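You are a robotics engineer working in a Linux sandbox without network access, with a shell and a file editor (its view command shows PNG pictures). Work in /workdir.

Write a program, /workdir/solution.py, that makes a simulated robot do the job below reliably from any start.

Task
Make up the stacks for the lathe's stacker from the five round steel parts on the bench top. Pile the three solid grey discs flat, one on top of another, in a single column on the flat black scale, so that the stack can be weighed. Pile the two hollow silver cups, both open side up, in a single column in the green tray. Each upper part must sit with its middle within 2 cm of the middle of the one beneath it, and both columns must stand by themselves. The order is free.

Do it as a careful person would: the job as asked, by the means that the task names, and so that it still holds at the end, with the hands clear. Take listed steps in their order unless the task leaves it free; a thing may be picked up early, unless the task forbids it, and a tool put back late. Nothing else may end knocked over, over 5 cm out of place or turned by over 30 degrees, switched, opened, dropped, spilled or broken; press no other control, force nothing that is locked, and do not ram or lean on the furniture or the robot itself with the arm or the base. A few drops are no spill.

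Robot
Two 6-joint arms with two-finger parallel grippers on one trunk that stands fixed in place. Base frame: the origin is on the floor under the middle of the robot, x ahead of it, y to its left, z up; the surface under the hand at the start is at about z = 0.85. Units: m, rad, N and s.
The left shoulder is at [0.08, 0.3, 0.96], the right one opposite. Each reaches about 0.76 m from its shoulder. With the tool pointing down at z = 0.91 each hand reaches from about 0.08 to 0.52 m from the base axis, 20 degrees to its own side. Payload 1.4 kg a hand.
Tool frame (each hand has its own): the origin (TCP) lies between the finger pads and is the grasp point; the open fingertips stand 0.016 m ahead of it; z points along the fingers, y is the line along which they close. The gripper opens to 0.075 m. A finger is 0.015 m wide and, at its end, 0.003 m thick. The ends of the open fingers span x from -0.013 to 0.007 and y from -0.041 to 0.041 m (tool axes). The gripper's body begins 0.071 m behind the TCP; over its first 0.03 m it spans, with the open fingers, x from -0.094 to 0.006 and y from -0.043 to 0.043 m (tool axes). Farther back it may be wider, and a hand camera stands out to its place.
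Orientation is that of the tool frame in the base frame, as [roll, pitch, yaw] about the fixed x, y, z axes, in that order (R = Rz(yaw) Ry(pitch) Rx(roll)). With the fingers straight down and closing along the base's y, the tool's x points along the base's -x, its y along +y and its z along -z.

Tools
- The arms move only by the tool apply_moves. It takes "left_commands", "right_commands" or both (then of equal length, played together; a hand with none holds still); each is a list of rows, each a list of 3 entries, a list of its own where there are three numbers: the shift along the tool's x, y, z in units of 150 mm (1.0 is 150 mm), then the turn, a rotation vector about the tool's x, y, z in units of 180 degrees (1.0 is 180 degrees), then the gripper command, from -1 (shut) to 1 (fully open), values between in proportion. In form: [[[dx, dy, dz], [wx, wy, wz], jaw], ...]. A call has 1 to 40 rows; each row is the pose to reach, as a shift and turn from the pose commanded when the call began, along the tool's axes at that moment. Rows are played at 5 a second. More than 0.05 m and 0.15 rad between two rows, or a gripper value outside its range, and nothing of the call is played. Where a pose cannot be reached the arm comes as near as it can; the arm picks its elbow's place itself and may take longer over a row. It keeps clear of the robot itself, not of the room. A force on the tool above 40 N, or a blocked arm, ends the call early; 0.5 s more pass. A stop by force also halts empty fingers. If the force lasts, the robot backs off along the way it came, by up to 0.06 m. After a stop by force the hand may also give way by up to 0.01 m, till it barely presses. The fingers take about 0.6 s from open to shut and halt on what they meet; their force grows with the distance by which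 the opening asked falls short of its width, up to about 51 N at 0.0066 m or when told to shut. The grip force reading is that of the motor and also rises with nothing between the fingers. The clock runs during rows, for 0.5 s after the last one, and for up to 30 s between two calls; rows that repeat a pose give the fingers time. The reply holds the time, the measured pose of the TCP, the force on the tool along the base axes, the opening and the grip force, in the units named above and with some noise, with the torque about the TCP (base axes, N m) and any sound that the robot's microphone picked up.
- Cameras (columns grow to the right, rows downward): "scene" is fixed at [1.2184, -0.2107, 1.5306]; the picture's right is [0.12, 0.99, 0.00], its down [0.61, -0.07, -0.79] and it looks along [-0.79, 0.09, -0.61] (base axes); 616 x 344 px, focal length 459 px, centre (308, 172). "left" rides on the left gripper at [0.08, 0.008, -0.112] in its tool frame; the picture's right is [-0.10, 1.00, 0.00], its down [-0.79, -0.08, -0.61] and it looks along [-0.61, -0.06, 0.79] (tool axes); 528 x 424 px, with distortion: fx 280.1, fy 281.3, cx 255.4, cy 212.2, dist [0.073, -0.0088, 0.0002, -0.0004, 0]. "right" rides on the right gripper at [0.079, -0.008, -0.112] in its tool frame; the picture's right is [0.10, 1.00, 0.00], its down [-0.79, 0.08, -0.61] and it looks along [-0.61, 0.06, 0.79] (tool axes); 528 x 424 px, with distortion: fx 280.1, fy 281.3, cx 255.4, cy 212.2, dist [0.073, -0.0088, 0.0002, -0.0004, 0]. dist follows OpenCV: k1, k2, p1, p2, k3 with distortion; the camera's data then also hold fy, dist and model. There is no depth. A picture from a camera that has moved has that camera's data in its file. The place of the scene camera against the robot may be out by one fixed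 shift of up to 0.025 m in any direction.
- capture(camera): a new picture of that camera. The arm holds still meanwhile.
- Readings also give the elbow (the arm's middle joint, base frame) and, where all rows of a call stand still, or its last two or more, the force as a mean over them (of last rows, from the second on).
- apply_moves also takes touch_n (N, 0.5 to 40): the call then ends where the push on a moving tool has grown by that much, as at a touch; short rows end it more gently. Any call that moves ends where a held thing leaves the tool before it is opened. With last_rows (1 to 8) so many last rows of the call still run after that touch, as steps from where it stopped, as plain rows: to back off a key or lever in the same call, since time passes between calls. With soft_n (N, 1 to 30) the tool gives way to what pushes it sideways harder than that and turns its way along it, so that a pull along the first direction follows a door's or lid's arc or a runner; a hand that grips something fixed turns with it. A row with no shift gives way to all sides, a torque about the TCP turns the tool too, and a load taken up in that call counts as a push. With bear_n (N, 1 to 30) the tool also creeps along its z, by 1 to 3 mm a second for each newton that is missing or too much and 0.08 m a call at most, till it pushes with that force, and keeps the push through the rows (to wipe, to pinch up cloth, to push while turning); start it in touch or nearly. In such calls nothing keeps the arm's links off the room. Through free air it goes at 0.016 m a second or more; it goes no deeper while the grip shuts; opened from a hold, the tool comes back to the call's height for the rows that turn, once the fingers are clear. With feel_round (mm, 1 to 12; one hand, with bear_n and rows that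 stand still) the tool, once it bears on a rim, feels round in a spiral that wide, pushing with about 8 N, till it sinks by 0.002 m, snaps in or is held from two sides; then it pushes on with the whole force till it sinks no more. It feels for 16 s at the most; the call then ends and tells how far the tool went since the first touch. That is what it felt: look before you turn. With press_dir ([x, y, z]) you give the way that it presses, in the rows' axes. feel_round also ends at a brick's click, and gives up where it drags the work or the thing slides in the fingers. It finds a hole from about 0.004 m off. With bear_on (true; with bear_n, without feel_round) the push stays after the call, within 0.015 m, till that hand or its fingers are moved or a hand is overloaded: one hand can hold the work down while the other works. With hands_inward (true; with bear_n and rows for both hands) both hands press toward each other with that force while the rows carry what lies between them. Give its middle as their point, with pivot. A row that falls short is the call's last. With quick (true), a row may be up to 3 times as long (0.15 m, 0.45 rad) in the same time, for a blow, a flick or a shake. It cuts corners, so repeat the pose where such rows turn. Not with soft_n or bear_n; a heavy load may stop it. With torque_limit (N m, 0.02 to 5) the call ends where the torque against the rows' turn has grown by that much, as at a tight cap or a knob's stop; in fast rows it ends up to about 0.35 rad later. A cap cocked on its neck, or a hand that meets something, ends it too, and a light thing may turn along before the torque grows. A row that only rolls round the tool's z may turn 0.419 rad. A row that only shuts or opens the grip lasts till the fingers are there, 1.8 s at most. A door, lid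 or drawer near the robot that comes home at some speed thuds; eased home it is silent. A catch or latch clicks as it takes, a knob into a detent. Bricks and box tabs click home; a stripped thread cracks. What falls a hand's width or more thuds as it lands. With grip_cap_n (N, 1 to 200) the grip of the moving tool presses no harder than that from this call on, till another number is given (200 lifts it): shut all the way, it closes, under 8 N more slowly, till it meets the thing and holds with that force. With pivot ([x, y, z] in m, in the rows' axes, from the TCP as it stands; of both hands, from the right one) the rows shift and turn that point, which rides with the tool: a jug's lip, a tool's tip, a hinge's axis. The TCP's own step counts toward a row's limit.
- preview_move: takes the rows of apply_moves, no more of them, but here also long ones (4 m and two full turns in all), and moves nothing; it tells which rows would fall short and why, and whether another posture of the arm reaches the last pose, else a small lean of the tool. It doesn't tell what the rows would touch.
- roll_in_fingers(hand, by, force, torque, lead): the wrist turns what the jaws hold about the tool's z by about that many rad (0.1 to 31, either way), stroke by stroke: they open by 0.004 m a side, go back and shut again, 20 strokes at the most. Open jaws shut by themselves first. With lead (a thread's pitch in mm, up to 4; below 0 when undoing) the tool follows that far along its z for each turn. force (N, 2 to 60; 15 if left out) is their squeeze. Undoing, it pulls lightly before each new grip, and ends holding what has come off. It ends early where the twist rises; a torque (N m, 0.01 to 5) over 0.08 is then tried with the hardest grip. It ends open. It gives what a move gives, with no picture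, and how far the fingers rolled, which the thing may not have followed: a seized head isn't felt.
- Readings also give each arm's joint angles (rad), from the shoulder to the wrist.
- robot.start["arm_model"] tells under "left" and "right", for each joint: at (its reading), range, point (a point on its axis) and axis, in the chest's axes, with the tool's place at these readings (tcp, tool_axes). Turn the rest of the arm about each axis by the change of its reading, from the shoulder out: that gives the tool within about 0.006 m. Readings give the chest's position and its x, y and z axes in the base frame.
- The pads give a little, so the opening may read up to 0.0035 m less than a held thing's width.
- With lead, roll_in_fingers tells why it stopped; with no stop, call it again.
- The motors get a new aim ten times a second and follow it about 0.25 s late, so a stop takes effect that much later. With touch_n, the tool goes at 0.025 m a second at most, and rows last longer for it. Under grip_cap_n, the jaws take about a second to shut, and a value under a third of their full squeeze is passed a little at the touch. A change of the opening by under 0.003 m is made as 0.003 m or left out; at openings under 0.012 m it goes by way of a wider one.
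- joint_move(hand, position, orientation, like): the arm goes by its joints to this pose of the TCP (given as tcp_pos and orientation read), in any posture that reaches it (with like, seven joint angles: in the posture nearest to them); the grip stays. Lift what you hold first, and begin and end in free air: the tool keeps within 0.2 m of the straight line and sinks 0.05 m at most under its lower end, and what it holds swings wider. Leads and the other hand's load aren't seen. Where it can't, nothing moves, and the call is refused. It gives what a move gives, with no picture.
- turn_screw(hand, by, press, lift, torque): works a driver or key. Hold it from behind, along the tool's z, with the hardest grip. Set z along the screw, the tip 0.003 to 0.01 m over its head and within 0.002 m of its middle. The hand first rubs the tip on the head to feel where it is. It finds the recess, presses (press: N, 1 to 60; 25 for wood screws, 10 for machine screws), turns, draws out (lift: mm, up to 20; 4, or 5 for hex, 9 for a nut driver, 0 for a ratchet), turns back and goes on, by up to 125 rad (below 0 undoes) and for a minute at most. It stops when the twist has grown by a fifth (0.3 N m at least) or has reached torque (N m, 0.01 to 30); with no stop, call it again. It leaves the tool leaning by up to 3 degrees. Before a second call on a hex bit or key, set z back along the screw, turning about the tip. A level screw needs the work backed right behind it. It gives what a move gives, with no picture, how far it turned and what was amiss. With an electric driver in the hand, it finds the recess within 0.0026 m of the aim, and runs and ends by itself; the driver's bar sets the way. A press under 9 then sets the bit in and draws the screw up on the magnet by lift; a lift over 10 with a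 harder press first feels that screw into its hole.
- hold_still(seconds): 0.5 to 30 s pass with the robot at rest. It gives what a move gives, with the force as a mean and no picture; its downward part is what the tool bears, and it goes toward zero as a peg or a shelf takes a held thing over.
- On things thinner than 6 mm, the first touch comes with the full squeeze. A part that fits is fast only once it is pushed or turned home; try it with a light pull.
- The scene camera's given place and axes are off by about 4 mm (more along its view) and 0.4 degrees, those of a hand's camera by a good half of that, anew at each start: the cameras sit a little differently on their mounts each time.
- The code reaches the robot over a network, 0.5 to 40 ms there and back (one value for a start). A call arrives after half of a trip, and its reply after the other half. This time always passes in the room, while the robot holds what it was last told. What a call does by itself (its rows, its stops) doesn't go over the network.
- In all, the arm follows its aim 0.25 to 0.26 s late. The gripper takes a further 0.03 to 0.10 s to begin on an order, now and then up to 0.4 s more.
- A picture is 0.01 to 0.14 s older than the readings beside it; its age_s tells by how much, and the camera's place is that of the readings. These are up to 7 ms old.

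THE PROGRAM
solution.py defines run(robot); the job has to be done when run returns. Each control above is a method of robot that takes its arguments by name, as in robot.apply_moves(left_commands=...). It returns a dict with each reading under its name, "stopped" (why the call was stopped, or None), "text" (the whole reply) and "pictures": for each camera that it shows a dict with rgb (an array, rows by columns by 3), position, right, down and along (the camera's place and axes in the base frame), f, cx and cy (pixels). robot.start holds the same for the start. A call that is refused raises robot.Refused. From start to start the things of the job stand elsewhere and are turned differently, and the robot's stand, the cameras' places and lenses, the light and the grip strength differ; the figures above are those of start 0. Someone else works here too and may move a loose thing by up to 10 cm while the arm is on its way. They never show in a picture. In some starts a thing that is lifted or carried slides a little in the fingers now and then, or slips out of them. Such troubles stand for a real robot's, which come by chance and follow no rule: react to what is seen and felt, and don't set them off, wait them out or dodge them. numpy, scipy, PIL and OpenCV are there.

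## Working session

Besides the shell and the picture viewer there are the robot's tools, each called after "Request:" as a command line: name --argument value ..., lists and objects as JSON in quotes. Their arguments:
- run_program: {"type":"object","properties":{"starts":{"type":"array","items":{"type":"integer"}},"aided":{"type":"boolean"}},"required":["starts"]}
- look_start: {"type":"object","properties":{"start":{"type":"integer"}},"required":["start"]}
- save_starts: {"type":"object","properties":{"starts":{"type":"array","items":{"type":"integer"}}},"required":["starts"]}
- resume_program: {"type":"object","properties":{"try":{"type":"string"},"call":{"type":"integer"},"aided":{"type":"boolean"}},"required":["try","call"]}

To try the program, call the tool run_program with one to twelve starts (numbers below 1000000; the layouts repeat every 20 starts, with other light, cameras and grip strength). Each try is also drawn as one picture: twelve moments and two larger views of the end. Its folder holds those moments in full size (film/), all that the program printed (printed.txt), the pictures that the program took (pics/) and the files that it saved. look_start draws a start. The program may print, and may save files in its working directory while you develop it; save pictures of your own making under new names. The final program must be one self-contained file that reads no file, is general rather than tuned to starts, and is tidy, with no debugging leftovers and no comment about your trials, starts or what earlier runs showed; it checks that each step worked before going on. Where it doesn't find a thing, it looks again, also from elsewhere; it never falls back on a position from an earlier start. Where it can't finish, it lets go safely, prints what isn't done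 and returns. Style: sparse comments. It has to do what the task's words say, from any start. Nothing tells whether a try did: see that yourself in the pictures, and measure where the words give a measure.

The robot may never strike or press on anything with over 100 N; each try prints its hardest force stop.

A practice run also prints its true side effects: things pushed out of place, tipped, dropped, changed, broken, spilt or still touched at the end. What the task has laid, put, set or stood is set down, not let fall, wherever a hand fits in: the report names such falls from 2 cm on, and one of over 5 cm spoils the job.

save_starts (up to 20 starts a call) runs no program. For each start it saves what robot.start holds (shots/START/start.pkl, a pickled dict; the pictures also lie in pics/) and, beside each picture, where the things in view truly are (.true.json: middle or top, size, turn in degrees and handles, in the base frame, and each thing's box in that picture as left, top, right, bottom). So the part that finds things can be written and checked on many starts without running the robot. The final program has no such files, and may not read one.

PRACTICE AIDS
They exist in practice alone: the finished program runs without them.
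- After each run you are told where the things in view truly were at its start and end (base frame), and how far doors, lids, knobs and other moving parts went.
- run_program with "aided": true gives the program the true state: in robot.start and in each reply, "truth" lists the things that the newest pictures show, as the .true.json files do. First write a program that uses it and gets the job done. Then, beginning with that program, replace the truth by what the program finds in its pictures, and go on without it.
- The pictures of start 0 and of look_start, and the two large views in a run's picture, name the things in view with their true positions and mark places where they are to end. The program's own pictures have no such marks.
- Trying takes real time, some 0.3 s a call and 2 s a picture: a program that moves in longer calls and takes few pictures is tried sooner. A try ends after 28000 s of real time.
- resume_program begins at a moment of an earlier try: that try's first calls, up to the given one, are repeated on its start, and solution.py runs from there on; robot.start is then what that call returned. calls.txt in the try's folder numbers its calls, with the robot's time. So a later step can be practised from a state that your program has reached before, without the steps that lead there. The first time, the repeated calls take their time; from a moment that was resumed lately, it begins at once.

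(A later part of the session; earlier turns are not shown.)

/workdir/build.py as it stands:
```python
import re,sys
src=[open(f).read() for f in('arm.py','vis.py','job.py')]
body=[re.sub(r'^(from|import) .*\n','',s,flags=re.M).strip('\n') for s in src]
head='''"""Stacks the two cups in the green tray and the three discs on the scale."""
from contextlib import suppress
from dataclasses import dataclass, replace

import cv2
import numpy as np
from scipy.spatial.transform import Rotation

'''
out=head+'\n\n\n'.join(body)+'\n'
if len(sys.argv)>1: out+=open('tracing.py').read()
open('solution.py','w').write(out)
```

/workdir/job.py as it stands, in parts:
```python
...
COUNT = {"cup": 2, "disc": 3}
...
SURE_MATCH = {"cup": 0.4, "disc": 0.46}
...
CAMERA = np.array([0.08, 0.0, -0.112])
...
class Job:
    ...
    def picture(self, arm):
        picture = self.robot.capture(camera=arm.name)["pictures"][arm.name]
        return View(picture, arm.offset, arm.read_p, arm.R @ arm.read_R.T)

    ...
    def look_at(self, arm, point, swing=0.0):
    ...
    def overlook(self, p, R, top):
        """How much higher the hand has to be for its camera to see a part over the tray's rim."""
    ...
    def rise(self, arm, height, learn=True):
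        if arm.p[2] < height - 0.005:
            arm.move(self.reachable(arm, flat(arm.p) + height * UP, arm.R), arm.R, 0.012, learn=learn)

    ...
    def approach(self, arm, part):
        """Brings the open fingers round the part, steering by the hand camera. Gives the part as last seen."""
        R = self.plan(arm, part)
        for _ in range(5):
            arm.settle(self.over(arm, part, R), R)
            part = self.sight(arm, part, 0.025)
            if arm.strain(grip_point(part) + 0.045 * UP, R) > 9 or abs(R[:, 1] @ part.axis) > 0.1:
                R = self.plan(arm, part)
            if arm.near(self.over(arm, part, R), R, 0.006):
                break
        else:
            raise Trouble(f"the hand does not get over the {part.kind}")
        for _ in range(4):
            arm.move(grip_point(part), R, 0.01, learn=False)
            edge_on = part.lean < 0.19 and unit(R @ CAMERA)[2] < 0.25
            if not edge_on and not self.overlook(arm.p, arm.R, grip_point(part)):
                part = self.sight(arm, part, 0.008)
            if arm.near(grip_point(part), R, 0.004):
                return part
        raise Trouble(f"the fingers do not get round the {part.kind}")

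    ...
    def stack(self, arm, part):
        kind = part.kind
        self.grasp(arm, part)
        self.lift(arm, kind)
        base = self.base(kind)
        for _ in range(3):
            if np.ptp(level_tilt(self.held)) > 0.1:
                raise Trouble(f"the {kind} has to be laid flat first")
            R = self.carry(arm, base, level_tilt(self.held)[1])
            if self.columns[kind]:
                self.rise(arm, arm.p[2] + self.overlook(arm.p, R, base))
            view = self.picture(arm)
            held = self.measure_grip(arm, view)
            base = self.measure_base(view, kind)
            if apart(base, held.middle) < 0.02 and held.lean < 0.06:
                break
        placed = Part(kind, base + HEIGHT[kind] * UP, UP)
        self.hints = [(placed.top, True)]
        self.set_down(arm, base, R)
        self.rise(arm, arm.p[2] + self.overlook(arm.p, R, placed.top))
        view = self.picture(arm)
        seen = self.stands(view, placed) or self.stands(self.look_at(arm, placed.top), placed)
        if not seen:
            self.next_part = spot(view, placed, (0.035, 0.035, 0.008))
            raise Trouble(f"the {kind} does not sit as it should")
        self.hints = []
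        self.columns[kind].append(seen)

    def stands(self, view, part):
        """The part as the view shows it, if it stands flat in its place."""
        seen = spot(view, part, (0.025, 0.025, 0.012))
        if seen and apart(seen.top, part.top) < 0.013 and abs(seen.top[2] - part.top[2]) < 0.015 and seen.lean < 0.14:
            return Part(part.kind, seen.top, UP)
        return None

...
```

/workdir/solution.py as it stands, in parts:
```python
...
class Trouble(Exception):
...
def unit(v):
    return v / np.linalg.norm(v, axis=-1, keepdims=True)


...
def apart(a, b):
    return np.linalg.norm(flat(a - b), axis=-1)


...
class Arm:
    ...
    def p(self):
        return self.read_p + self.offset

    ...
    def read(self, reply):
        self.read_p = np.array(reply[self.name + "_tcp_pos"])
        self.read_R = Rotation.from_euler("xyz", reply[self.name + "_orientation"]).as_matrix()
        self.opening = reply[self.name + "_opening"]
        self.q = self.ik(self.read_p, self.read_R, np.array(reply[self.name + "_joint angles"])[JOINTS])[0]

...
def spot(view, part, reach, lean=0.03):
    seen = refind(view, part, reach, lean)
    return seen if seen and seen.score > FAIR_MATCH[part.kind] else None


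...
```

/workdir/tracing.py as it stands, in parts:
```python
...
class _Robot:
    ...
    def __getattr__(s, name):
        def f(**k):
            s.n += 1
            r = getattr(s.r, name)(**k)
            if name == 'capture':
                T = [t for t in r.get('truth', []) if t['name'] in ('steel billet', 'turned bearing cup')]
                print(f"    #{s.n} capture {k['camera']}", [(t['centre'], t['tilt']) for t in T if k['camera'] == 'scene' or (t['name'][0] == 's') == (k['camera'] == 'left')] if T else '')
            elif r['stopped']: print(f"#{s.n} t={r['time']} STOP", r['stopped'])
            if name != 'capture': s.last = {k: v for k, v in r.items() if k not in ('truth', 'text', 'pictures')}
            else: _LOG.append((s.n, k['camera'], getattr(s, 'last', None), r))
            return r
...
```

```bash
cd /workdir; python - <<'E'
def sub(f,a,b,n=1):
    s=open(f).read(); assert s.count(a)==n,(f,a,s.count(a)); open(f,'w').write(s.replace(a,b))
sub('job.py','edge_on = part.lean < 0.19 and unit(R @ CAMERA)[2] < 0.25','edge_on = abs(part.axis @ unit(R @ CAMERA)) < 0.25')
E
python build.py dev; cat >> solution.py <<'E'

_sd = Job.set_down
def _set_down(s, arm, base, R):
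    k = s.held.kind
    if len(s.columns[k]) == COUNT[k] - 1 and not getattr(s, '_' + k, 0):
        setattr(s, '_' + k, 1)
        a = (s.robot.start['left_tcp_pos'][0] * 1e4) % 6.28 + (k == 'cup') * 2
        base = base + 0.018 * np.array([np.cos(a), np.sin(a), 0]); print('MISS', k, round(a, 2))
    _sd(s, arm, base, R)
Job.set_down = _set_down
E
sed -i 's/            s.n += 1/            s.n += 1\n            if s.n > 300: raise RuntimeError("cut")/' solution.py; python -c "import solution"
```

```text
(no output)
```

Request:
run_program --starts '[60,57,55]' --aided true

```text
start 60: the program ran to its end; ended at 352 s after 196 calls; force stops 0; side effects: none; picture: runs/032_start60/film.png
truly, at the start (base frame, m): steel billet middle [0.572, 0.166, 0.864], turned -173.0 degrees; parts scale pan top [0.548, 0.02, 0.868], turned -90.0 degrees; steel billet middle [0.686, 0.159, 0.864], turned -104.0 degrees; steel billet middle [0.439, 0.261, 0.864], turned -125.0 degrees; turned bearing cup middle [0.499, -0.168, 0.863], turned 110.0 degrees; pass tray top [0.621, -0.403, 0.854], turned -91.0 degrees; turned bearing cup middle [0.673, -0.139, 0.863], turned 62.0 degrees; pass tray middle [0.621, -0.403, 0.877], turned -91.0 degrees; left bench drawer middle [0.582, -0.524, 0.713], slid to 0.0 (shut 0.0, open 0.38); parts scale middle [0.53, 0.02, 0.859], turned -90.0 degrees
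truly, at the end (base frame, m): steel billet middle [0.526, 0.017, 0.882], turned -130.0 degrees; parts scale pan top [0.548, 0.02, 0.868], turned -90.0 degrees; steel billet middle [0.517, 0.021, 0.91], turned 170.0 degrees; steel billet middle [0.516, 0.022, 0.938], turned -129.0 degrees; turned bearing cup middle [0.609, -0.402, 0.867], turned 51.0 degrees; pass tray top [0.621, -0.403, 0.854], turned -91.0 degrees; turned bearing cup middle [0.614, -0.388, 0.894], turned 84.0 degrees; parts scale tare button middle [0.444, -0.035, 0.869], slid to -0.0 (shut 0.0, open 0.002); pass tray middle [0.621, -0.403, 0.877], turned -91.0 degrees
truly, parts that move: left bench drawer slides from 0 (shut) to 380 (open) mm: 0 at the start, 0 to 0 on the way, 0 at the end; parts scale tare button slides from 0 (shut) to 2 (open) mm: -0 at the start, -0 to -0 on the way, -0 at the end
MISS cup 7.8
Trying again: the disc is not where it was
MISS disc 5.8
Trying again: the disc does not sit as it should
Both columns stand.

start 57: the program ran to its end; ended at 289 s after 164 calls; force stops 0; side effects: none; picture: runs/032_start57/film.png
truly, at the start (base frame, m): steel billet middle [0.434, 0.262, 0.864], turned 90.0 degrees; parts scale pan top [0.548, 0.12, 0.868], turned -90.0 degrees; steel billet middle [0.623, 0.293, 0.864], turned 116.0 degrees; steel billet middle [0.487, 0.39, 0.864], turned 148.0 degrees; turned bearing cup middle [0.544, -0.178, 0.863], turned -117.0 degrees; pass tray top [0.654, -0.353, 0.854], turned -161.0 degrees; turned bearing cup middle [0.474, -0.047, 0.863], turned 164.0 degrees; pass tray middle [0.654, -0.353, 0.877], turned -161.0 degrees; parts scale tare button middle [0.444, 0.065, 0.869], slid to -0.0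 (shut 0.0, open 0.002); left bench drawer middle [0.582, -0.424, 0.713], slid to 0.0 (shut 0.0, open 0.38); parts scale middle [0.53, 0.12, 0.859], turned -90.0 degrees
truly, at the end (base frame, m): steel billet middle [0.532, 0.119, 0.882], turned 75.0 degrees; parts scale pan top [0.548, 0.12, 0.868], turned -90.0 degrees; steel billet middle [0.528, 0.12, 0.91], turned 118.0 degrees; steel billet middle [0.542, 0.117, 0.938], turned 95.0 degrees; turned bearing cup middle [0.616, -0.36, 0.867], turned 144.0 degrees; pass tray top [0.654, -0.353, 0.854], turned -161.0 degrees; turned bearing cup middle [0.616, -0.361, 0.894], turned -140.0 degrees; parts scale tare button middle [0.444, 0.065, 0.869], slid to -0.0 (shut 0.0, open 0.002); parts scale middle [0.53, 0.12, 0.859], turned -90.0 degrees
truly, parts that move: parts scale tare button slides from 0 (shut) to 2 (open) mm: -0 at the start, -0 to -0 on the way, -0 at the end; left bench drawer slides from 0 (shut) to 380 (open) mm: 0 at the start, 0 to 0 on the way, 0 at the end
MISS cup 8.08
Trying again: the cup does not sit as it should
MISS disc 6.08
Both columns stand.

start 55: the program ran to its end; ended at 332 s after 192 calls; force stops 0; side effects: none; picture: runs/032_start55/film.png
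truly, at the start (base frame, m): steel billet middle [0.378, 0.209, 0.864], turned -115.0 degrees; parts scale pan top [0.498, 0.07, 0.868], turned -90.0 degrees; steel billet middle [0.498, 0.211, 0.864], turned -69.0 degrees; steel billet middle [0.521, 0.303, 0.864], turned -160.0 degrees; turned bearing cup middle [0.373, -0.147, 0.863], turned 121.0 degrees; pass tray top [0.534, -0.372, 0.854], turned -160.0 degrees; turned bearing cup middle [0.631, -0.079, 0.863], turned 73.0 degrees; pass tray middle [0.534, -0.372, 0.877], turned -160.0 degrees; parts scale middle [0.48, 0.07, 0.859], turned -90.0 degrees; left bench drawer middle [0.532, -0.474, 0.713], slid to 0.0 (shut 0.0, open 0.38)
truly, at the end (base frame, m): steel billet middle [0.477, 0.069, 0.882], turned -95.0 degrees; parts scale pan top [0.498, 0.07, 0.868], turned -90.0 degrees; steel billet middle [0.475, 0.068, 0.91], turned -56.0 degrees; steel billet middle [0.47, 0.074, 0.938], turned 172.0 degrees; turned bearing cup middle [0.526, -0.375, 0.867], turned -17.0 degrees; pass tray top [0.534, -0.372, 0.854], turned -160.0 degrees; turned bearing cup middle [0.526, -0.374, 0.894], turned 89.0 degrees; pass tray middle [0.534, -0.372, 0.877], turned -160.0 degrees; parts scale tare button middle [0.394, 0.015, 0.869], slid to -0.0 (shut 0.0, open 0.002); parts scale middle [0.48, 0.07, 0.859], turned -90.0 degrees
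truly, parts that move: left bench drawer slides from 0 (shut) to 380 (open) mm: 0 at the start, 0 to 0 on the way, 0 at the end; parts scale tare button slides from 0 (shut) to 2 (open) mm: -0 at the start, -0 to -0 on the way, -0 at the end
MISS cup 4.76
Trying again: the cup does not sit as it should
MISS disc 2.76
Trying again: the disc does not sit as it should
Both columns stand.
```

```bash
cd /workdir; python build.py; for f in $(ls -d runs/* | tail -3); do echo $f; grep -v "     mv" $f/trace.txt | grep -A16 MISS | cut -c1-170; done
```

```text
runs/032_start55
MISS cup 4.76
    #62 capture right [([0.526, -0.375, 0.867], 0), ([0.531, -0.396, 0.894], 0)]
   spot cup [0.531, -0.395, 0.908] tilt 1 s0.70 d [1.0, -19.0, 8.0]
    #64 capture right [([0.526, -0.375, 0.867], 0), ([0.531, -0.396, 0.894], 0)]
   spot cup [0.531, -0.395, 0.907] tilt 1 s0.64 d [1.0, -18.0, 8.0]
   spot cup [0.531, -0.395, 0.908] tilt 1 s0.70 d [1.0, -19.0, 8.0]
Trying again: the cup does not sit as it should
    #66 capture right [([0.526, -0.375, 0.867], 0), ([0.531, -0.396, 0.894], 0)]
  plan tilt 23 rel 22 swing -0 clear 0.018 twist [0.6, -1.9, -0.2] dz 0.003 fr [1.1, 1.0, 0.9, 1.0, 1.3, 0.4]
    #68 capture right [([0.526, -0.375, 0.867], 0), ([0.531, -0.396, 0.894], 0)]
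   spot cup [0.532, -0.394, 0.908] tilt 1 s0.70 d [0.0, 2.0, -0.0]
    #70 capture right [([0.526, -0.375, 0.867], 0), ([0.531, -0.396, 0.894], 0)]
   spot cup [0.532, -0.393, 0.899] tilt 1 s0.67 d [1.0, 0.0, -0.0]
  carried to [0.53, -0.377, 0.872] tilt 22 swing 0 lean 0
    #75 capture right [([0.526, -0.375, 0.867], 0), ([0.529, -0.378, 0.948], 1)]
   spot cup [0.53, -0.374, 0.953] tilt 1 s0.59 d [0.0, 0.0, -1.0]
   grip [-2.0, 1.0, -1.0] lean 1
--
MISS disc 2.76
    #159 capture left [([0.477, 0.069, 0.882], 0), ([0.475, 0.068, 0.91], 0), ([0.455, 0.076, 0.938], 0)]
   spot disc [0.453, 0.076, 0.953] tilt 1 s0.64 d [-20.0, 9.0, -0.0]
    #161 capture left [([0.477, 0.069, 0.882], 0), ([0.475, 0.068, 0.91], 0), ([0.455, 0.076, 0.938], 0)]
   spot disc [0.451, 0.073, 0.952] tilt 1 s0.67 d [-22.0, 6.0, -1.0]
   spot disc [0.453, 0.076, 0.953] tilt 1 s0.64 d [-20.0, 9.0, -0.0]
Trying again: the disc does not sit as it should
    #163 capture left [([0.477, 0.069, 0.882], 0), ([0.475, 0.068, 0.91], 0), ([0.455, 0.076, 0.938], 0)]
  plan tilt 23 rel 22 swing 0 clear 0.073 twist [1.5, 0.5, -0.7] dz -0.002 fr [0.8, 1.1, 1.1, 0.9, 0.4, 0.8]
    #165 capture left [([0.477, 0.069, 0.882], 0), ([0.475, 0.068, 0.91], 0), ([0.455, 0.076, 0.938], 0)]
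   spot disc [0.454, 0.076, 0.952] tilt 0 s0.66 d [1.0, 0.0, -1.0]
    #167 capture left [([0.477, 0.069, 0.882], 0), ([0.475, 0.068, 0.91], 0), ([0.455, 0.076, 0.938], 0)]
   spot disc [0.455, 0.077, 0.954] tilt 0 s0.72 d [1.0, 1.0, 0.0]
  carried to [0.474, 0.067, 0.926] tilt 22 swing 0 lean 0
    #172 capture left [([0.477, 0.069, 0.882], 0), ([0.475, 0.068, 0.91], 0), ([0.472, 0.066, 0.975], 0)]
   spot disc [0.472, 0.067, 0.991] tilt 0 s0.65 d [0.0, -0.0, -0.0]
   grip [-4.0, -0.0, -4.0] lean 0
runs/032_start57
MISS cup 8.08
    #54 capture right [([0.616, -0.36, 0.867], 0), ([0.611, -0.345, 0.894], 0)]
   spot cup [0.617, -0.345, 0.909] tilt 1 s0.70 d [-6.0, 17.0, -0.0]
    #56 capture right [([0.616, -0.36, 0.867], 0), ([0.611, -0.345, 0.894], 0)]
   spot cup [0.616, -0.349, 0.909] tilt 0 s0.67 d [-7.0, 13.0, -0.0]
   spot cup [0.617, -0.345, 0.909] tilt 1 s0.70 d [-6.0, 17.0, -0.0]
Trying again: the cup does not sit as it should
    #58 capture right [([0.616, -0.36, 0.867], 0), ([0.611, -0.345, 0.894], 0)]
  plan tilt 39 rel 38 swing -0 clear 0.015 twist [1.6, -0.3, -0.9] dz 0.003 fr [0.9, 1.1, 0.7, 1.0, 1.0, 0.7]
    #60 capture right [([0.616, -0.36, 0.867], 0), ([0.611, -0.345, 0.894], 0)]
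   spot cup [0.617, -0.345, 0.909] tilt 1 s0.72 d [0.0, 0.0, -0.0]
    #62 capture right [([0.616, -0.36, 0.867], 0), ([0.611, -0.345, 0.894], 0)]
   spot cup [0.617, -0.346, 0.909] tilt 1 s0.57 d [-0.0, -0.0, 0.0]
  carried to [0.623, -0.363, 0.882] tilt 38 swing 0 lean 0
    #67 capture right [([0.616, -0.36, 0.867], 0), ([0.616, -0.361, 0.938], 0)]
   spot cup [0.622, -0.364, 0.954] tilt 1 s0.59 d [0.0, 0.0, 0.0]
   grip [-6.0, 0.0, -4.0] lean 1
--
MISS disc 6.08
    #151 capture left [([0.532, 0.119, 0.882], 0), ([0.528, 0.12, 0.91], 0), ([0.542, 0.117, 0.938], 0)]
   spot disc [0.546, 0.112, 0.952] tilt 0 s0.52 d [13.0, -1.0, -3.0]
    #153 capture left [([0.532, 0.119, 0.882], 0), ([0.528, 0.12, 0.91], 0), ([0.542, 0.117, 0.938], 0)]
   spot disc [0.545, 0.111, 0.949] tilt 1 s0.59 d [12.0, -1.0, -5.0]
STACKED disc [0.545, 0.111, 0.949] tilt 0 s0.00
    #156 capture scene [([0.532, 0.119, 0.882], 0), ([0.528, 0.12, 0.91], 0), ([0.542, 0.117, 0.938], 0), ([0.616, -0.36, 0.867], 0), ([0.616, -0.361, 0.894], 0)]
 survey [] [('scale', [0.529, 0.115], 0.74), ('tray', [0.658, -0.355], 0.69)]
    #158 capture right [([0.616, -0.36, 0.867], 0), ([0.616, -0.361, 0.894], 0)]
   spot cup [0.621, -0.363, 0.906] tilt 1 s0.70 d [-1.0, -1.0, -3.0]
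   spot cup [0.621, -0.363, 0.906] tilt 1 s0.70 d [-1.0, -1.0, -4.0]
    #162 capture left [([0.532, 0.119, 0.882], 0), ([0.528, 0.12, 0.91], 0), ([0.542, 0.117, 0.938], 0)]
   spot disc [0.547, 0.11, 0.948] tilt 1 s0.55 d [2.0, -2.0, -1.0]
   spot disc [0.546, 0.11, 0.949] tilt 1 s0.54 d [1.0, -1.0, -0.0]
Both columns stand.
runs/032_start60
MISS cup 7.8
    #78 capture right [([0.609, -0.402, 0.867], 0), ([0.614, -0.388, 0.894], 0)]
   spot cup [0.616, -0.385, 0.909] tilt 1 s0.73 d [3.0, 17.0, 0.0]
    #80 capture right [([0.609, -0.402, 0.867], 0), ([0.614, -0.388, 0.894], 0)]
   spot cup [0.614, -0.392, 0.91] tilt 1 s0.66 d [1.0, 11.0, 2.0]
STACKED cup [0.614, -0.392, 0.91] tilt 0 s0.00
    #83 capture scene [([0.572, 0.166, 0.864], 0), ([0.686, 0.159, 0.864], 0), ([0.439, 0.261, 0.864], 0), ([0.609, -0.402, 0.867], 0), ([0.614, -0.388, 0.894], 0)]
 survey [('disc', [0.57, 0.17], 0.64), ('disc', [0.43, 0.27], 0.59), ('disc', [0.68, 0.16], 0.53)] [('scale', [0.527, 0.026], 0.84), ('tray', [0.622, -0.4], 0.76)]
    #85 capture left [([0.572, 0.166, 0.864], 0), ([0.686, 0.159, 0.864], 0), ([0.439, 0.261, 0.864], 0)]
  near [0.434, 0.265, 0.878] (False,): disc [0.44, 0.259, 0.878] tilt 0 s0.64
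  plan tilt 26 rel 26 swing 0 clear 0.016 twist [-0.3, 4.8, 0.1] dz 0.000 fr [0.8, 1.0, 1.2, 0.8, 1.0, 0.7]
    #88 capture left [([0.572, 0.166, 0.864], 0), ([0.686, 0.159, 0.864], 0), ([0.481, 0.214, 0.864], 0)]
   spot None d None
Trying again: the disc is not where it was
    #91 capture left [([0.572, 0.166, 0.864], 0), ([0.686, 0.159, 0.864], 0), ([0.481, 0.214, 0.864], 0)]
  near [0.44, 0.259, 0.875] (np.False_,): disc [0.479, 0.213, 0.878] tilt 0 s0.64
    #93 capture left [([0.572, 0.166, 0.864], 0), ([0.686, 0.159, 0.864], 0), ([0.481, 0.214, 0.864], 0)]
--
MISS disc 5.8
    #164 capture left [([0.526, 0.017, 0.882], 0), ([0.517, 0.021, 0.91], 0), ([0.531, 0.012, 0.938], 0)]
   spot disc [0.528, 0.004, 0.952] tilt 0 s0.59 d [15.0, -7.0, -3.0]
    #166 capture left [([0.526, 0.017, 0.882], 0), ([0.517, 0.021, 0.91], 0), ([0.531, 0.012, 0.938], 0)]
   spot disc [0.527, 0.001, 0.945] tilt 1 s0.49 d [14.0, -10.0, -10.0]
   spot disc [0.528, 0.004, 0.952] tilt 0 s0.59 d [15.0, -7.0, -3.0]
Trying again: the disc does not sit as it should
    #168 capture left [([0.526, 0.017, 0.882], 0), ([0.517, 0.021, 0.91], 0), ([0.531, 0.012, 0.938], 0)]
  plan tilt 38 rel 38 swing -0 clear 0.072 twist [0.1, 4.7, -0.1] dz -0.018 fr [0.9, 1.2, 0.8, 0.7, 0.4, 0.3]
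    #170 capture left [([0.526, 0.017, 0.882], 0), ([0.517, 0.021, 0.91], 0), ([0.531, 0.012, 0.938], 0)]
   spot disc [0.529, 0.003, 0.948] tilt 0 s0.53 d [1.0, -1.0, -4.0]
    #172 capture left [([0.526, 0.017, 0.882], 0), ([0.517, 0.021, 0.91], 0), ([0.531, 0.012, 0.938], 0)]
   spot disc [0.53, 0.003, 0.955] tilt 0 s0.62 d [1.0, 0.0, 1.0]
  carried to [0.513, 0.011, 0.926] tilt 38 swing 0 lean 0
    #177 capture left [([0.526, 0.017, 0.882], 0), ([0.517, 0.021, 0.91], 0), ([0.515, 0.023, 0.971], 1)]
   spot disc [0.513, 0.012, 0.99] tilt 0 s0.66 d [0.0, 1.0, -1.0]
   grip [-5.0, 1.0, -6.0] lean 0
```

```bash
cd /workdir; python - <<'E'
def sub(f,a,b,n=1):
    s=open(f).read(); assert s.count(a)==n,(f,a,s.count(a)); open(f,'w').write(s.replace(a,b))
sub('job.py','''        self.rise(arm, arm.p[2] + self.overlook(arm.p, R, placed.top))
        view = self.picture(arm)
        seen = self.stands(view, placed) or self.stands(self.look_at(arm, placed.top), placed)
        if not seen:
            self.next_part = spot(view, placed, (0.035, 0.035, 0.008))
            raise Trouble(f"the {kind} does not sit as it should")
        self.hints = []
        self.columns[kind].append(seen)
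''','''        self.columns[kind].append(self.confirm(arm, placed))
        self.hints = []

    def confirm(self, arm, placed):
        """The part just set down, as it is seen to stand."""
        self.rise(arm, arm.p[2] + self.overlook(arm.p, arm.R, placed.top))
        view = self.picture(arm)
        seen = spot(view, placed, (0.035, 0.035, 0.008))
        if seen and seen.score > SURE_MATCH[seen.kind] and apart(seen.top, placed.top) > 0.014:
            self.next_part = seen
            raise Trouble(f"the {placed.kind} sits off the middle")
        seen = self.stands(view, placed) or self.stands(self.look_at(arm, placed.top), placed)
        if not seen:
            raise Trouble(f"the {placed.kind} does not sit as it should")
        return seen
''')
E
python build.py dev; sed -i 's/            s.n += 1/            s.n += 1\n            if s.n > 150: raise RuntimeError("cut")/' solution.py; python -c "import solution"
```

```text
(no output)
```

Request:
resume_program --try "016_start27" --call 25 --aided true

```text
start 27: the program ran to its end; ended at 552 s after 150 calls; force stops 0; side effects: cup c2 tipped; picture: runs/033_start27/film.png
truly, at the start (base frame, m): steel billet middle [0.477, 0.169, 0.864], turned 89.0 degrees; parts scale pan top [0.548, 0.02, 0.868], turned -90.0 degrees; steel billet middle [0.662, 0.159, 0.864], turned 76.0 degrees; steel billet middle [0.611, 0.281, 0.864], turned -68.0 degrees; turned bearing cup middle [0.511, -0.136, 0.863], turned 37.0 degrees; pass tray top [0.489, -0.518, 0.854], turned 173.0 degrees; turned bearing cup middle [0.693, -0.206, 0.863], turned 95.0 degrees; pass tray middle [0.489, -0.518, 0.877], turned 173.0 degrees; parts scale tare button middle [0.444, -0.035,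 0.869], slid to -0.0 (shut 0.0, open 0.002); parts scale middle [0.53, 0.02, 0.859], turned -90.0 degrees; left bench drawer middle [0.582, -0.524, 0.713], slid to 0.0 (shut 0.0, open 0.38)
truly, at the end (base frame, m): steel billet middle [0.477, 0.169, 0.864], turned 89.0 degrees; parts scale pan top [0.548, 0.02, 0.868], turned -90.0 degrees; steel billet middle [0.662, 0.159, 0.864], turned 76.0 degrees; steel billet middle [0.611, 0.281, 0.864], turned -68.0 degrees; turned bearing cup middle [0.485, -0.525, 0.867], turned 59.0 degrees; pass tray top [0.491, -0.523, 0.854], turned 174.0 degrees; turned bearing cup middle [0.464, -0.366, 0.879], turned 171.0 degrees; parts scale tare button middle [0.444, -0.035, 0.869], slid to -0.0 (shut 0.0, open 0.002); pass tray middle [0.491, -0.523, 0.877], turned 174.0 degrees; parts scale middle [0.53, 0.02, 0.859], turned -90.0 degrees; left bench drawer middle [0.582, -0.524, 0.713], slid to 0.0 (shut 0.0, open 0.38)
truly, parts that move: parts scale tare button slides from 0 (shut) to 2 (open) mm: -0 at the start, -0 to -0 on the way, -0 at the end; left bench drawer slides from 0 (shut) to 380 (open) mm: 0 at the start, 0 to 0 on the way, 0 at the end
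Trying again: the cup has to be laid flat first
Trying again: the cup has to be laid flat first
Trying again: the cup is not where it was
Trying again: the cup does not come to rest at the right height
Traceback (most recent call last):
RuntimeError: cut
```

```bash
cd /workdir; python build.py; f=$(ls -d runs/* | tail -1); grep -n "" $f/trace.txt | sed -n 48,135p | cut -c1-170
```

```text
48:Trying again: the cup has to be laid flat first
49:     mv r [0.457, -0.371, 0.991] err [-2.0, 0.0, -4.0] rot 1 load 2.8 q2 2.05
50:     mv r [0.368, -0.343, 0.991] err [1.0, 2.0, -3.0] rot 1 load 2.8 q2 1.59
51:  carried to [0.455, -0.369, 0.85] tilt -38 swing 90 lean 91
52:     mv r [0.457, -0.355, 0.893] err [1.0, 1.0, 1.0] rot 1 load 2.8 q2 1.34
53:     mv r [0.457, -0.355, 0.88] err [-2.0, -1.0, -0.0] rot 0 load 2.8 q2 1.36
54:     mv r [0.455, -0.356, 0.88] err [-0.0, -0.0, -0.0] rot 0 load 0.0 q2 1.36
55:     mv r [0.455, -0.356, 0.88] err [0.0, -0.0, -0.0] rot 0 load -1.3 q2 1.36
56:     mv r [0.455, -0.356, 0.879] err [-0.0, -0.0, 0.0] rot 0 load 0.0 q2 1.36
57:     mv r [0.456, -0.357, 0.922] err [-0.0, -1.0, -1.0] rot 0 load 0.0 q2 1.28
58:     mv r [0.406, -0.35, 0.98] err [-1.0, -2.0, 0.0] rot 1 load 0.0 q2 1.44
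59:     mv r [0.374, -0.366, 1.0] err [-0.0, -0.0, 2.0] rot 0 load 0.0 q2 1.59
60:    #51 capture right [([0.453, -0.365, 0.879], 90), ([0.693, -0.206, 0.863], 0)]
61:  plan tilt -16 rel 74 swing -88 clear 0.010 twist [0.0, 0.0, 0.0] dz 0.000 fr [1.3, 1.0, 1.0, 0.9, 1.5, 0.7]
62:     mv r [0.437, -0.376, 0.948] err [-0.0, -2.0, -0.0] rot 0 load 0.0 q2 1.66
63:    #53 capture right [([0.453, -0.365, 0.879], 90), ([0.693, -0.206, 0.863], 0)]
64:   spot None d None
65:Trying again: the cup is not where it was
66:     mv r [0.436, -0.378, 0.98] err [1.0, 0.0, 2.0] rot 0 load 0.0 q2 1.55
67:     mv r [0.376, -0.355, 0.998] err [-0.0, 0.0, -0.0] rot 0 load 0.0 q2 1.61
68:    #56 capture right [([0.453, -0.365, 0.879], 90), ([0.693, -0.206, 0.863], 0)]
69:     mv r [0.39, -0.416, 0.998] err [0.0, 1.0, -1.0] rot 1 load 0.0 q2 1.42
70:    #58 capture right [([0.453, -0.365, 0.879], 90), ([0.693, -0.206, 0.863], 0)]
71:     mv r [0.41, -0.303, 0.998] err [1.0, -1.0, -1.0] rot 0 load 0.0 q2 1.43
72:    #60 capture right [([0.453, -0.365, 0.879], 90), ([0.693, -0.206, 0.863], 0)]
73:  fallen []
74:  near [0.455, -0.369, 0.878] (True,): None
75:     mv r [0.374, -0.363, 1.0] err [-0.0, 0.0, -0.0] rot 1 load 0.0 q2 1.59
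76:    #62 capture right [([0.453, -0.365, 0.879], 90), ([0.693, -0.206, 0.863], 0)]
77:     mv r [0.387, -0.424, 1.0] err [0.0, 0.0, -0.0] rot 0 load 0.0 q2 1.42
78:    #64 capture right [([0.453, -0.365, 0.879], 90), ([0.693, -0.206, 0.863], 0)]
79:     mv r [0.409, -0.312, 1.0] err [-0.0, -0.0, 0.0] rot 0 load 0.0 q2 1.42
80:    #66 capture right [([0.453, -0.365, 0.879], 90), ([0.693, -0.206, 0.863], 0)]
81:  fallen []
82:  near [0.453, -0.379, 0.88] (np.True_,): None
83:     mv r [0.24, -0.32, 1.04] err [-2.0, -1.0, 2.0] rot 0 load 0.0 q2 1.86
84:    #69 capture scene [([0.477, 0.169, 0.864], 0), ([0.662, 0.159, 0.864], 0), ([0.611, 0.281, 0.864], 0), ([0.453, -0.365, 0.879], 90), ([0.693, -0.206, 0.863], 0)]
85: survey [('cup', [0.7, -0.22], 0.72), ('disc', [0.48, 0.15], 0.7), ('disc', [0.62, 0.26], 0.64), ('disc', [0.67, 0.14], 0.56)] [('scale', [0.541, 0.003], 0.78), ('tray
86:     mv r [0.618, -0.232, 0.997] err [-2.0, -0.0, 1.0] rot 0 load 0.0 q2 0.76
87:    #71 capture right [([0.453, -0.365, 0.879], 90), ([0.693, -0.206, 0.863], 0)]
88:  near [0.698, -0.222, 0.877] (False,): cup [0.683, -0.208, 0.877] tilt 0 s0.48
89:  plan tilt 46 rel 46 swing 0 clear 0.016 twist [0.7, -3.1, -0.5] dz 0.000 fr [1.0, 0.9, 0.8, 0.5, 1.0, 1.3]
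90:     mv r [0.683, -0.208, 0.916] err [1.0, 1.0, 2.0] rot 1 load 0.0 q2 0.65
91:    #73 capture right [([0.453, -0.365, 0.879], 90), ([0.693, -0.206, 0.863], 0)]
92:   spot cup [0.697, -0.205, 0.868] tilt 1 s0.52 d [15.0, 3.0, -9.0]
93:  plan tilt 50 rel 50 swing 0 clear 0.016 twist [1.1, -4.0, -1.2] dz 0.009 fr [0.9, 0.9, 0.7, 0.4, 1.1, 1.0]
94:     mv r [0.698, -0.205, 0.916] err [0.0, -0.0, -1.0] rot 0 load 0.0 q2 0.67
95:    #75 capture right [([0.453, -0.365, 0.879], 90), ([0.693, -0.206, 0.863], 0)]
96:   spot cup [0.699, -0.208, 0.876] tilt 1 s0.54 d [1.0, -3.0, -1.0]
97:     mv r [0.699, -0.208, 0.874] err [-1.0, -1.0, 1.0] rot 0 load 0.0 q2 0.85
98:     mv r [0.698, -0.209, 0.891] err [-4.0, -2.0, -10.0] rot 1 load 2.8 q2 0.81
99:     mv r [0.68, -0.213, 0.952] err [-3.0, -1.0, -11.0] rot 1 load 2.8 q2 0.73
100:     mv r [0.478, -0.526, 0.952] err [1.0, 2.0, 2.0] rot 1 load 2.8 q2 1.38
101:  carried to [0.478, -0.526, 0.854] tilt 50 swing -60 lean 0
102:    #81 capture right [([0.453, -0.365, 0.879], 90), ([0.475, -0.524, 0.941], 4)]
103:   spot cup [0.478, -0.521, 0.958] tilt 2 s0.45 d [-2.0, 3.0, 1.0]
104:   grip [-1.0, -1.0, -5.0] lean 2
105:   box tray ([0.485, -0.521, 0.852], 0.24)
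106:   base [0.485, -0.521, 0.854] shift [-0.008, 0.019, 0.0]
107:     mv r [0.486, -0.525, 0.894] err [1.0, 0.0, 9.0] rot 1 load 2.8 q2 1.49
108:     mv r [0.486, -0.525, 0.894] err [3.0, -0.0, 10.0] rot 1 load 2.8 q2 1.49
109:     mv r [0.486, -0.525, 0.894] err [5.0, -0.0, 10.0] rot 2 load 2.8 q2 1.48
110:     mv r [0.486, -0.525, 0.881] err [21.0, -4.0, 22.0] rot 6 load 2.8 q2 1.49
111:     mv r [0.507, -0.528, 0.903] err [0.0, -1.0, -3.0] rot 1 load 0.0 q2 1.49
112:     mv r [0.508, -0.529, 0.9] err [-1.0, 0.0, -2.0] rot 1 load -1.3 q2 1.49
113:     mv r [0.507, -0.529, 0.898] err [0.0, 0.0, -2.0] rot 1 load -2.6 q2 1.50
114:Trying again: the cup does not come to rest at the right height
115:     mv r [0.507, -0.528, 0.913] err [-2.0, 0.0, -7.0] rot 3 load 2.8 q2 1.47
116:     mv r [0.506, -0.528, 0.955] err [-4.0, -2.0, -17.0] rot 3 load 2.8 q2 1.35
117:     mv r [0.446, -0.268, 0.955] err [-4.0, -2.0, -7.0] rot 2 load 2.8 q2 2.19
118:  carried to [0.442, -0.27, 0.85] tilt 50 swing 0 lean 2
119:     mv r [0.446, -0.268, 0.89] err [-4.0, 0.0, -9.0] rot 2 load 2.8 q2 2.35
120:     mv r [0.446, -0.268, 0.89] err [-0.0, -1.0, -0.0] rot 0 load 2.8 q2 2.36
121:     mv r [0.446, -0.268, 0.877] err [-1.0, 1.0, -2.0] rot 0 load 2.8 q2 2.38
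122:     mv r [0.445, -0.268, 0.876] err [-1.0, 0.0, -3.0] rot 0 load 0.0 q2 2.39
123:     mv r [0.444, -0.268, 0.873] err [0.0, -1.0, -0.0] rot 0 load -1.3 q2 2.39
124:     mv r [0.444, -0.268, 0.873] err [0.0, 1.0, 0.0] rot 0 load 0.0 q2 2.39
125:     mv r [0.444, -0.268, 0.915] err [5.0, 1.0, 8.0] rot 2 load 0.0 q2 2.29
126:     mv r [0.449, -0.267, 0.98] err [5.0, -0.0, 7.0] rot 2 load 0.0 q2 2.13
127:     mv r [0.414, -0.484, 1.001] err [2.0, -1.0, 0.0] rot 1 load 0.0 q2 1.08
128:    #102 capture right [([0.464, -0.366, 0.879], 90), ([0.44, -0.268, 0.863], 0)]
129:     mv r [0.409, -0.546, 1.001] err [-1.0, -1.0, 1.0] rot 0 load 0.0 q2 1.00
130:    #104 capture right [([0.464, -0.366, 0.879], 90), ([0.44, -0.268, 0.863], 0)]
131:     mv r [0.462, -0.444, 1.001] err [1.0, -0.0, 0.0] rot 0 load 0.0 q2 1.07
132:    #106 capture right [([0.464, -0.366, 0.879], 90), ([0.44, -0.268, 0.863], 0)]
133:  fallen []
134:  near [0.485, -0.521, 0.881] (True,): None
135:     mv r [0.363, -0.276, 0.998] err [-1.0, -1.0, -2.0] rot 0 load 0.0 q2 1.65
```

```bash
cd /workdir && python build.py && wc -l solution.py && grep -n "open(\|pickle\|truth\|trace" solution.py | head; ls
```

```text
1087 solution.py
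326:    def trace(self, points, tangents):
333:        uv, normal = self.trace(*outline)
341:            uv, normal = self.trace(*shape(x))
arm.py
arm_old.py
build.py
collect.py
dev.py
drops.py
job.py
kin.py
mkdrop.sh
pics
runs
sheet.py
shots
solution.py
start0
tracing.py
v
vis.py
```

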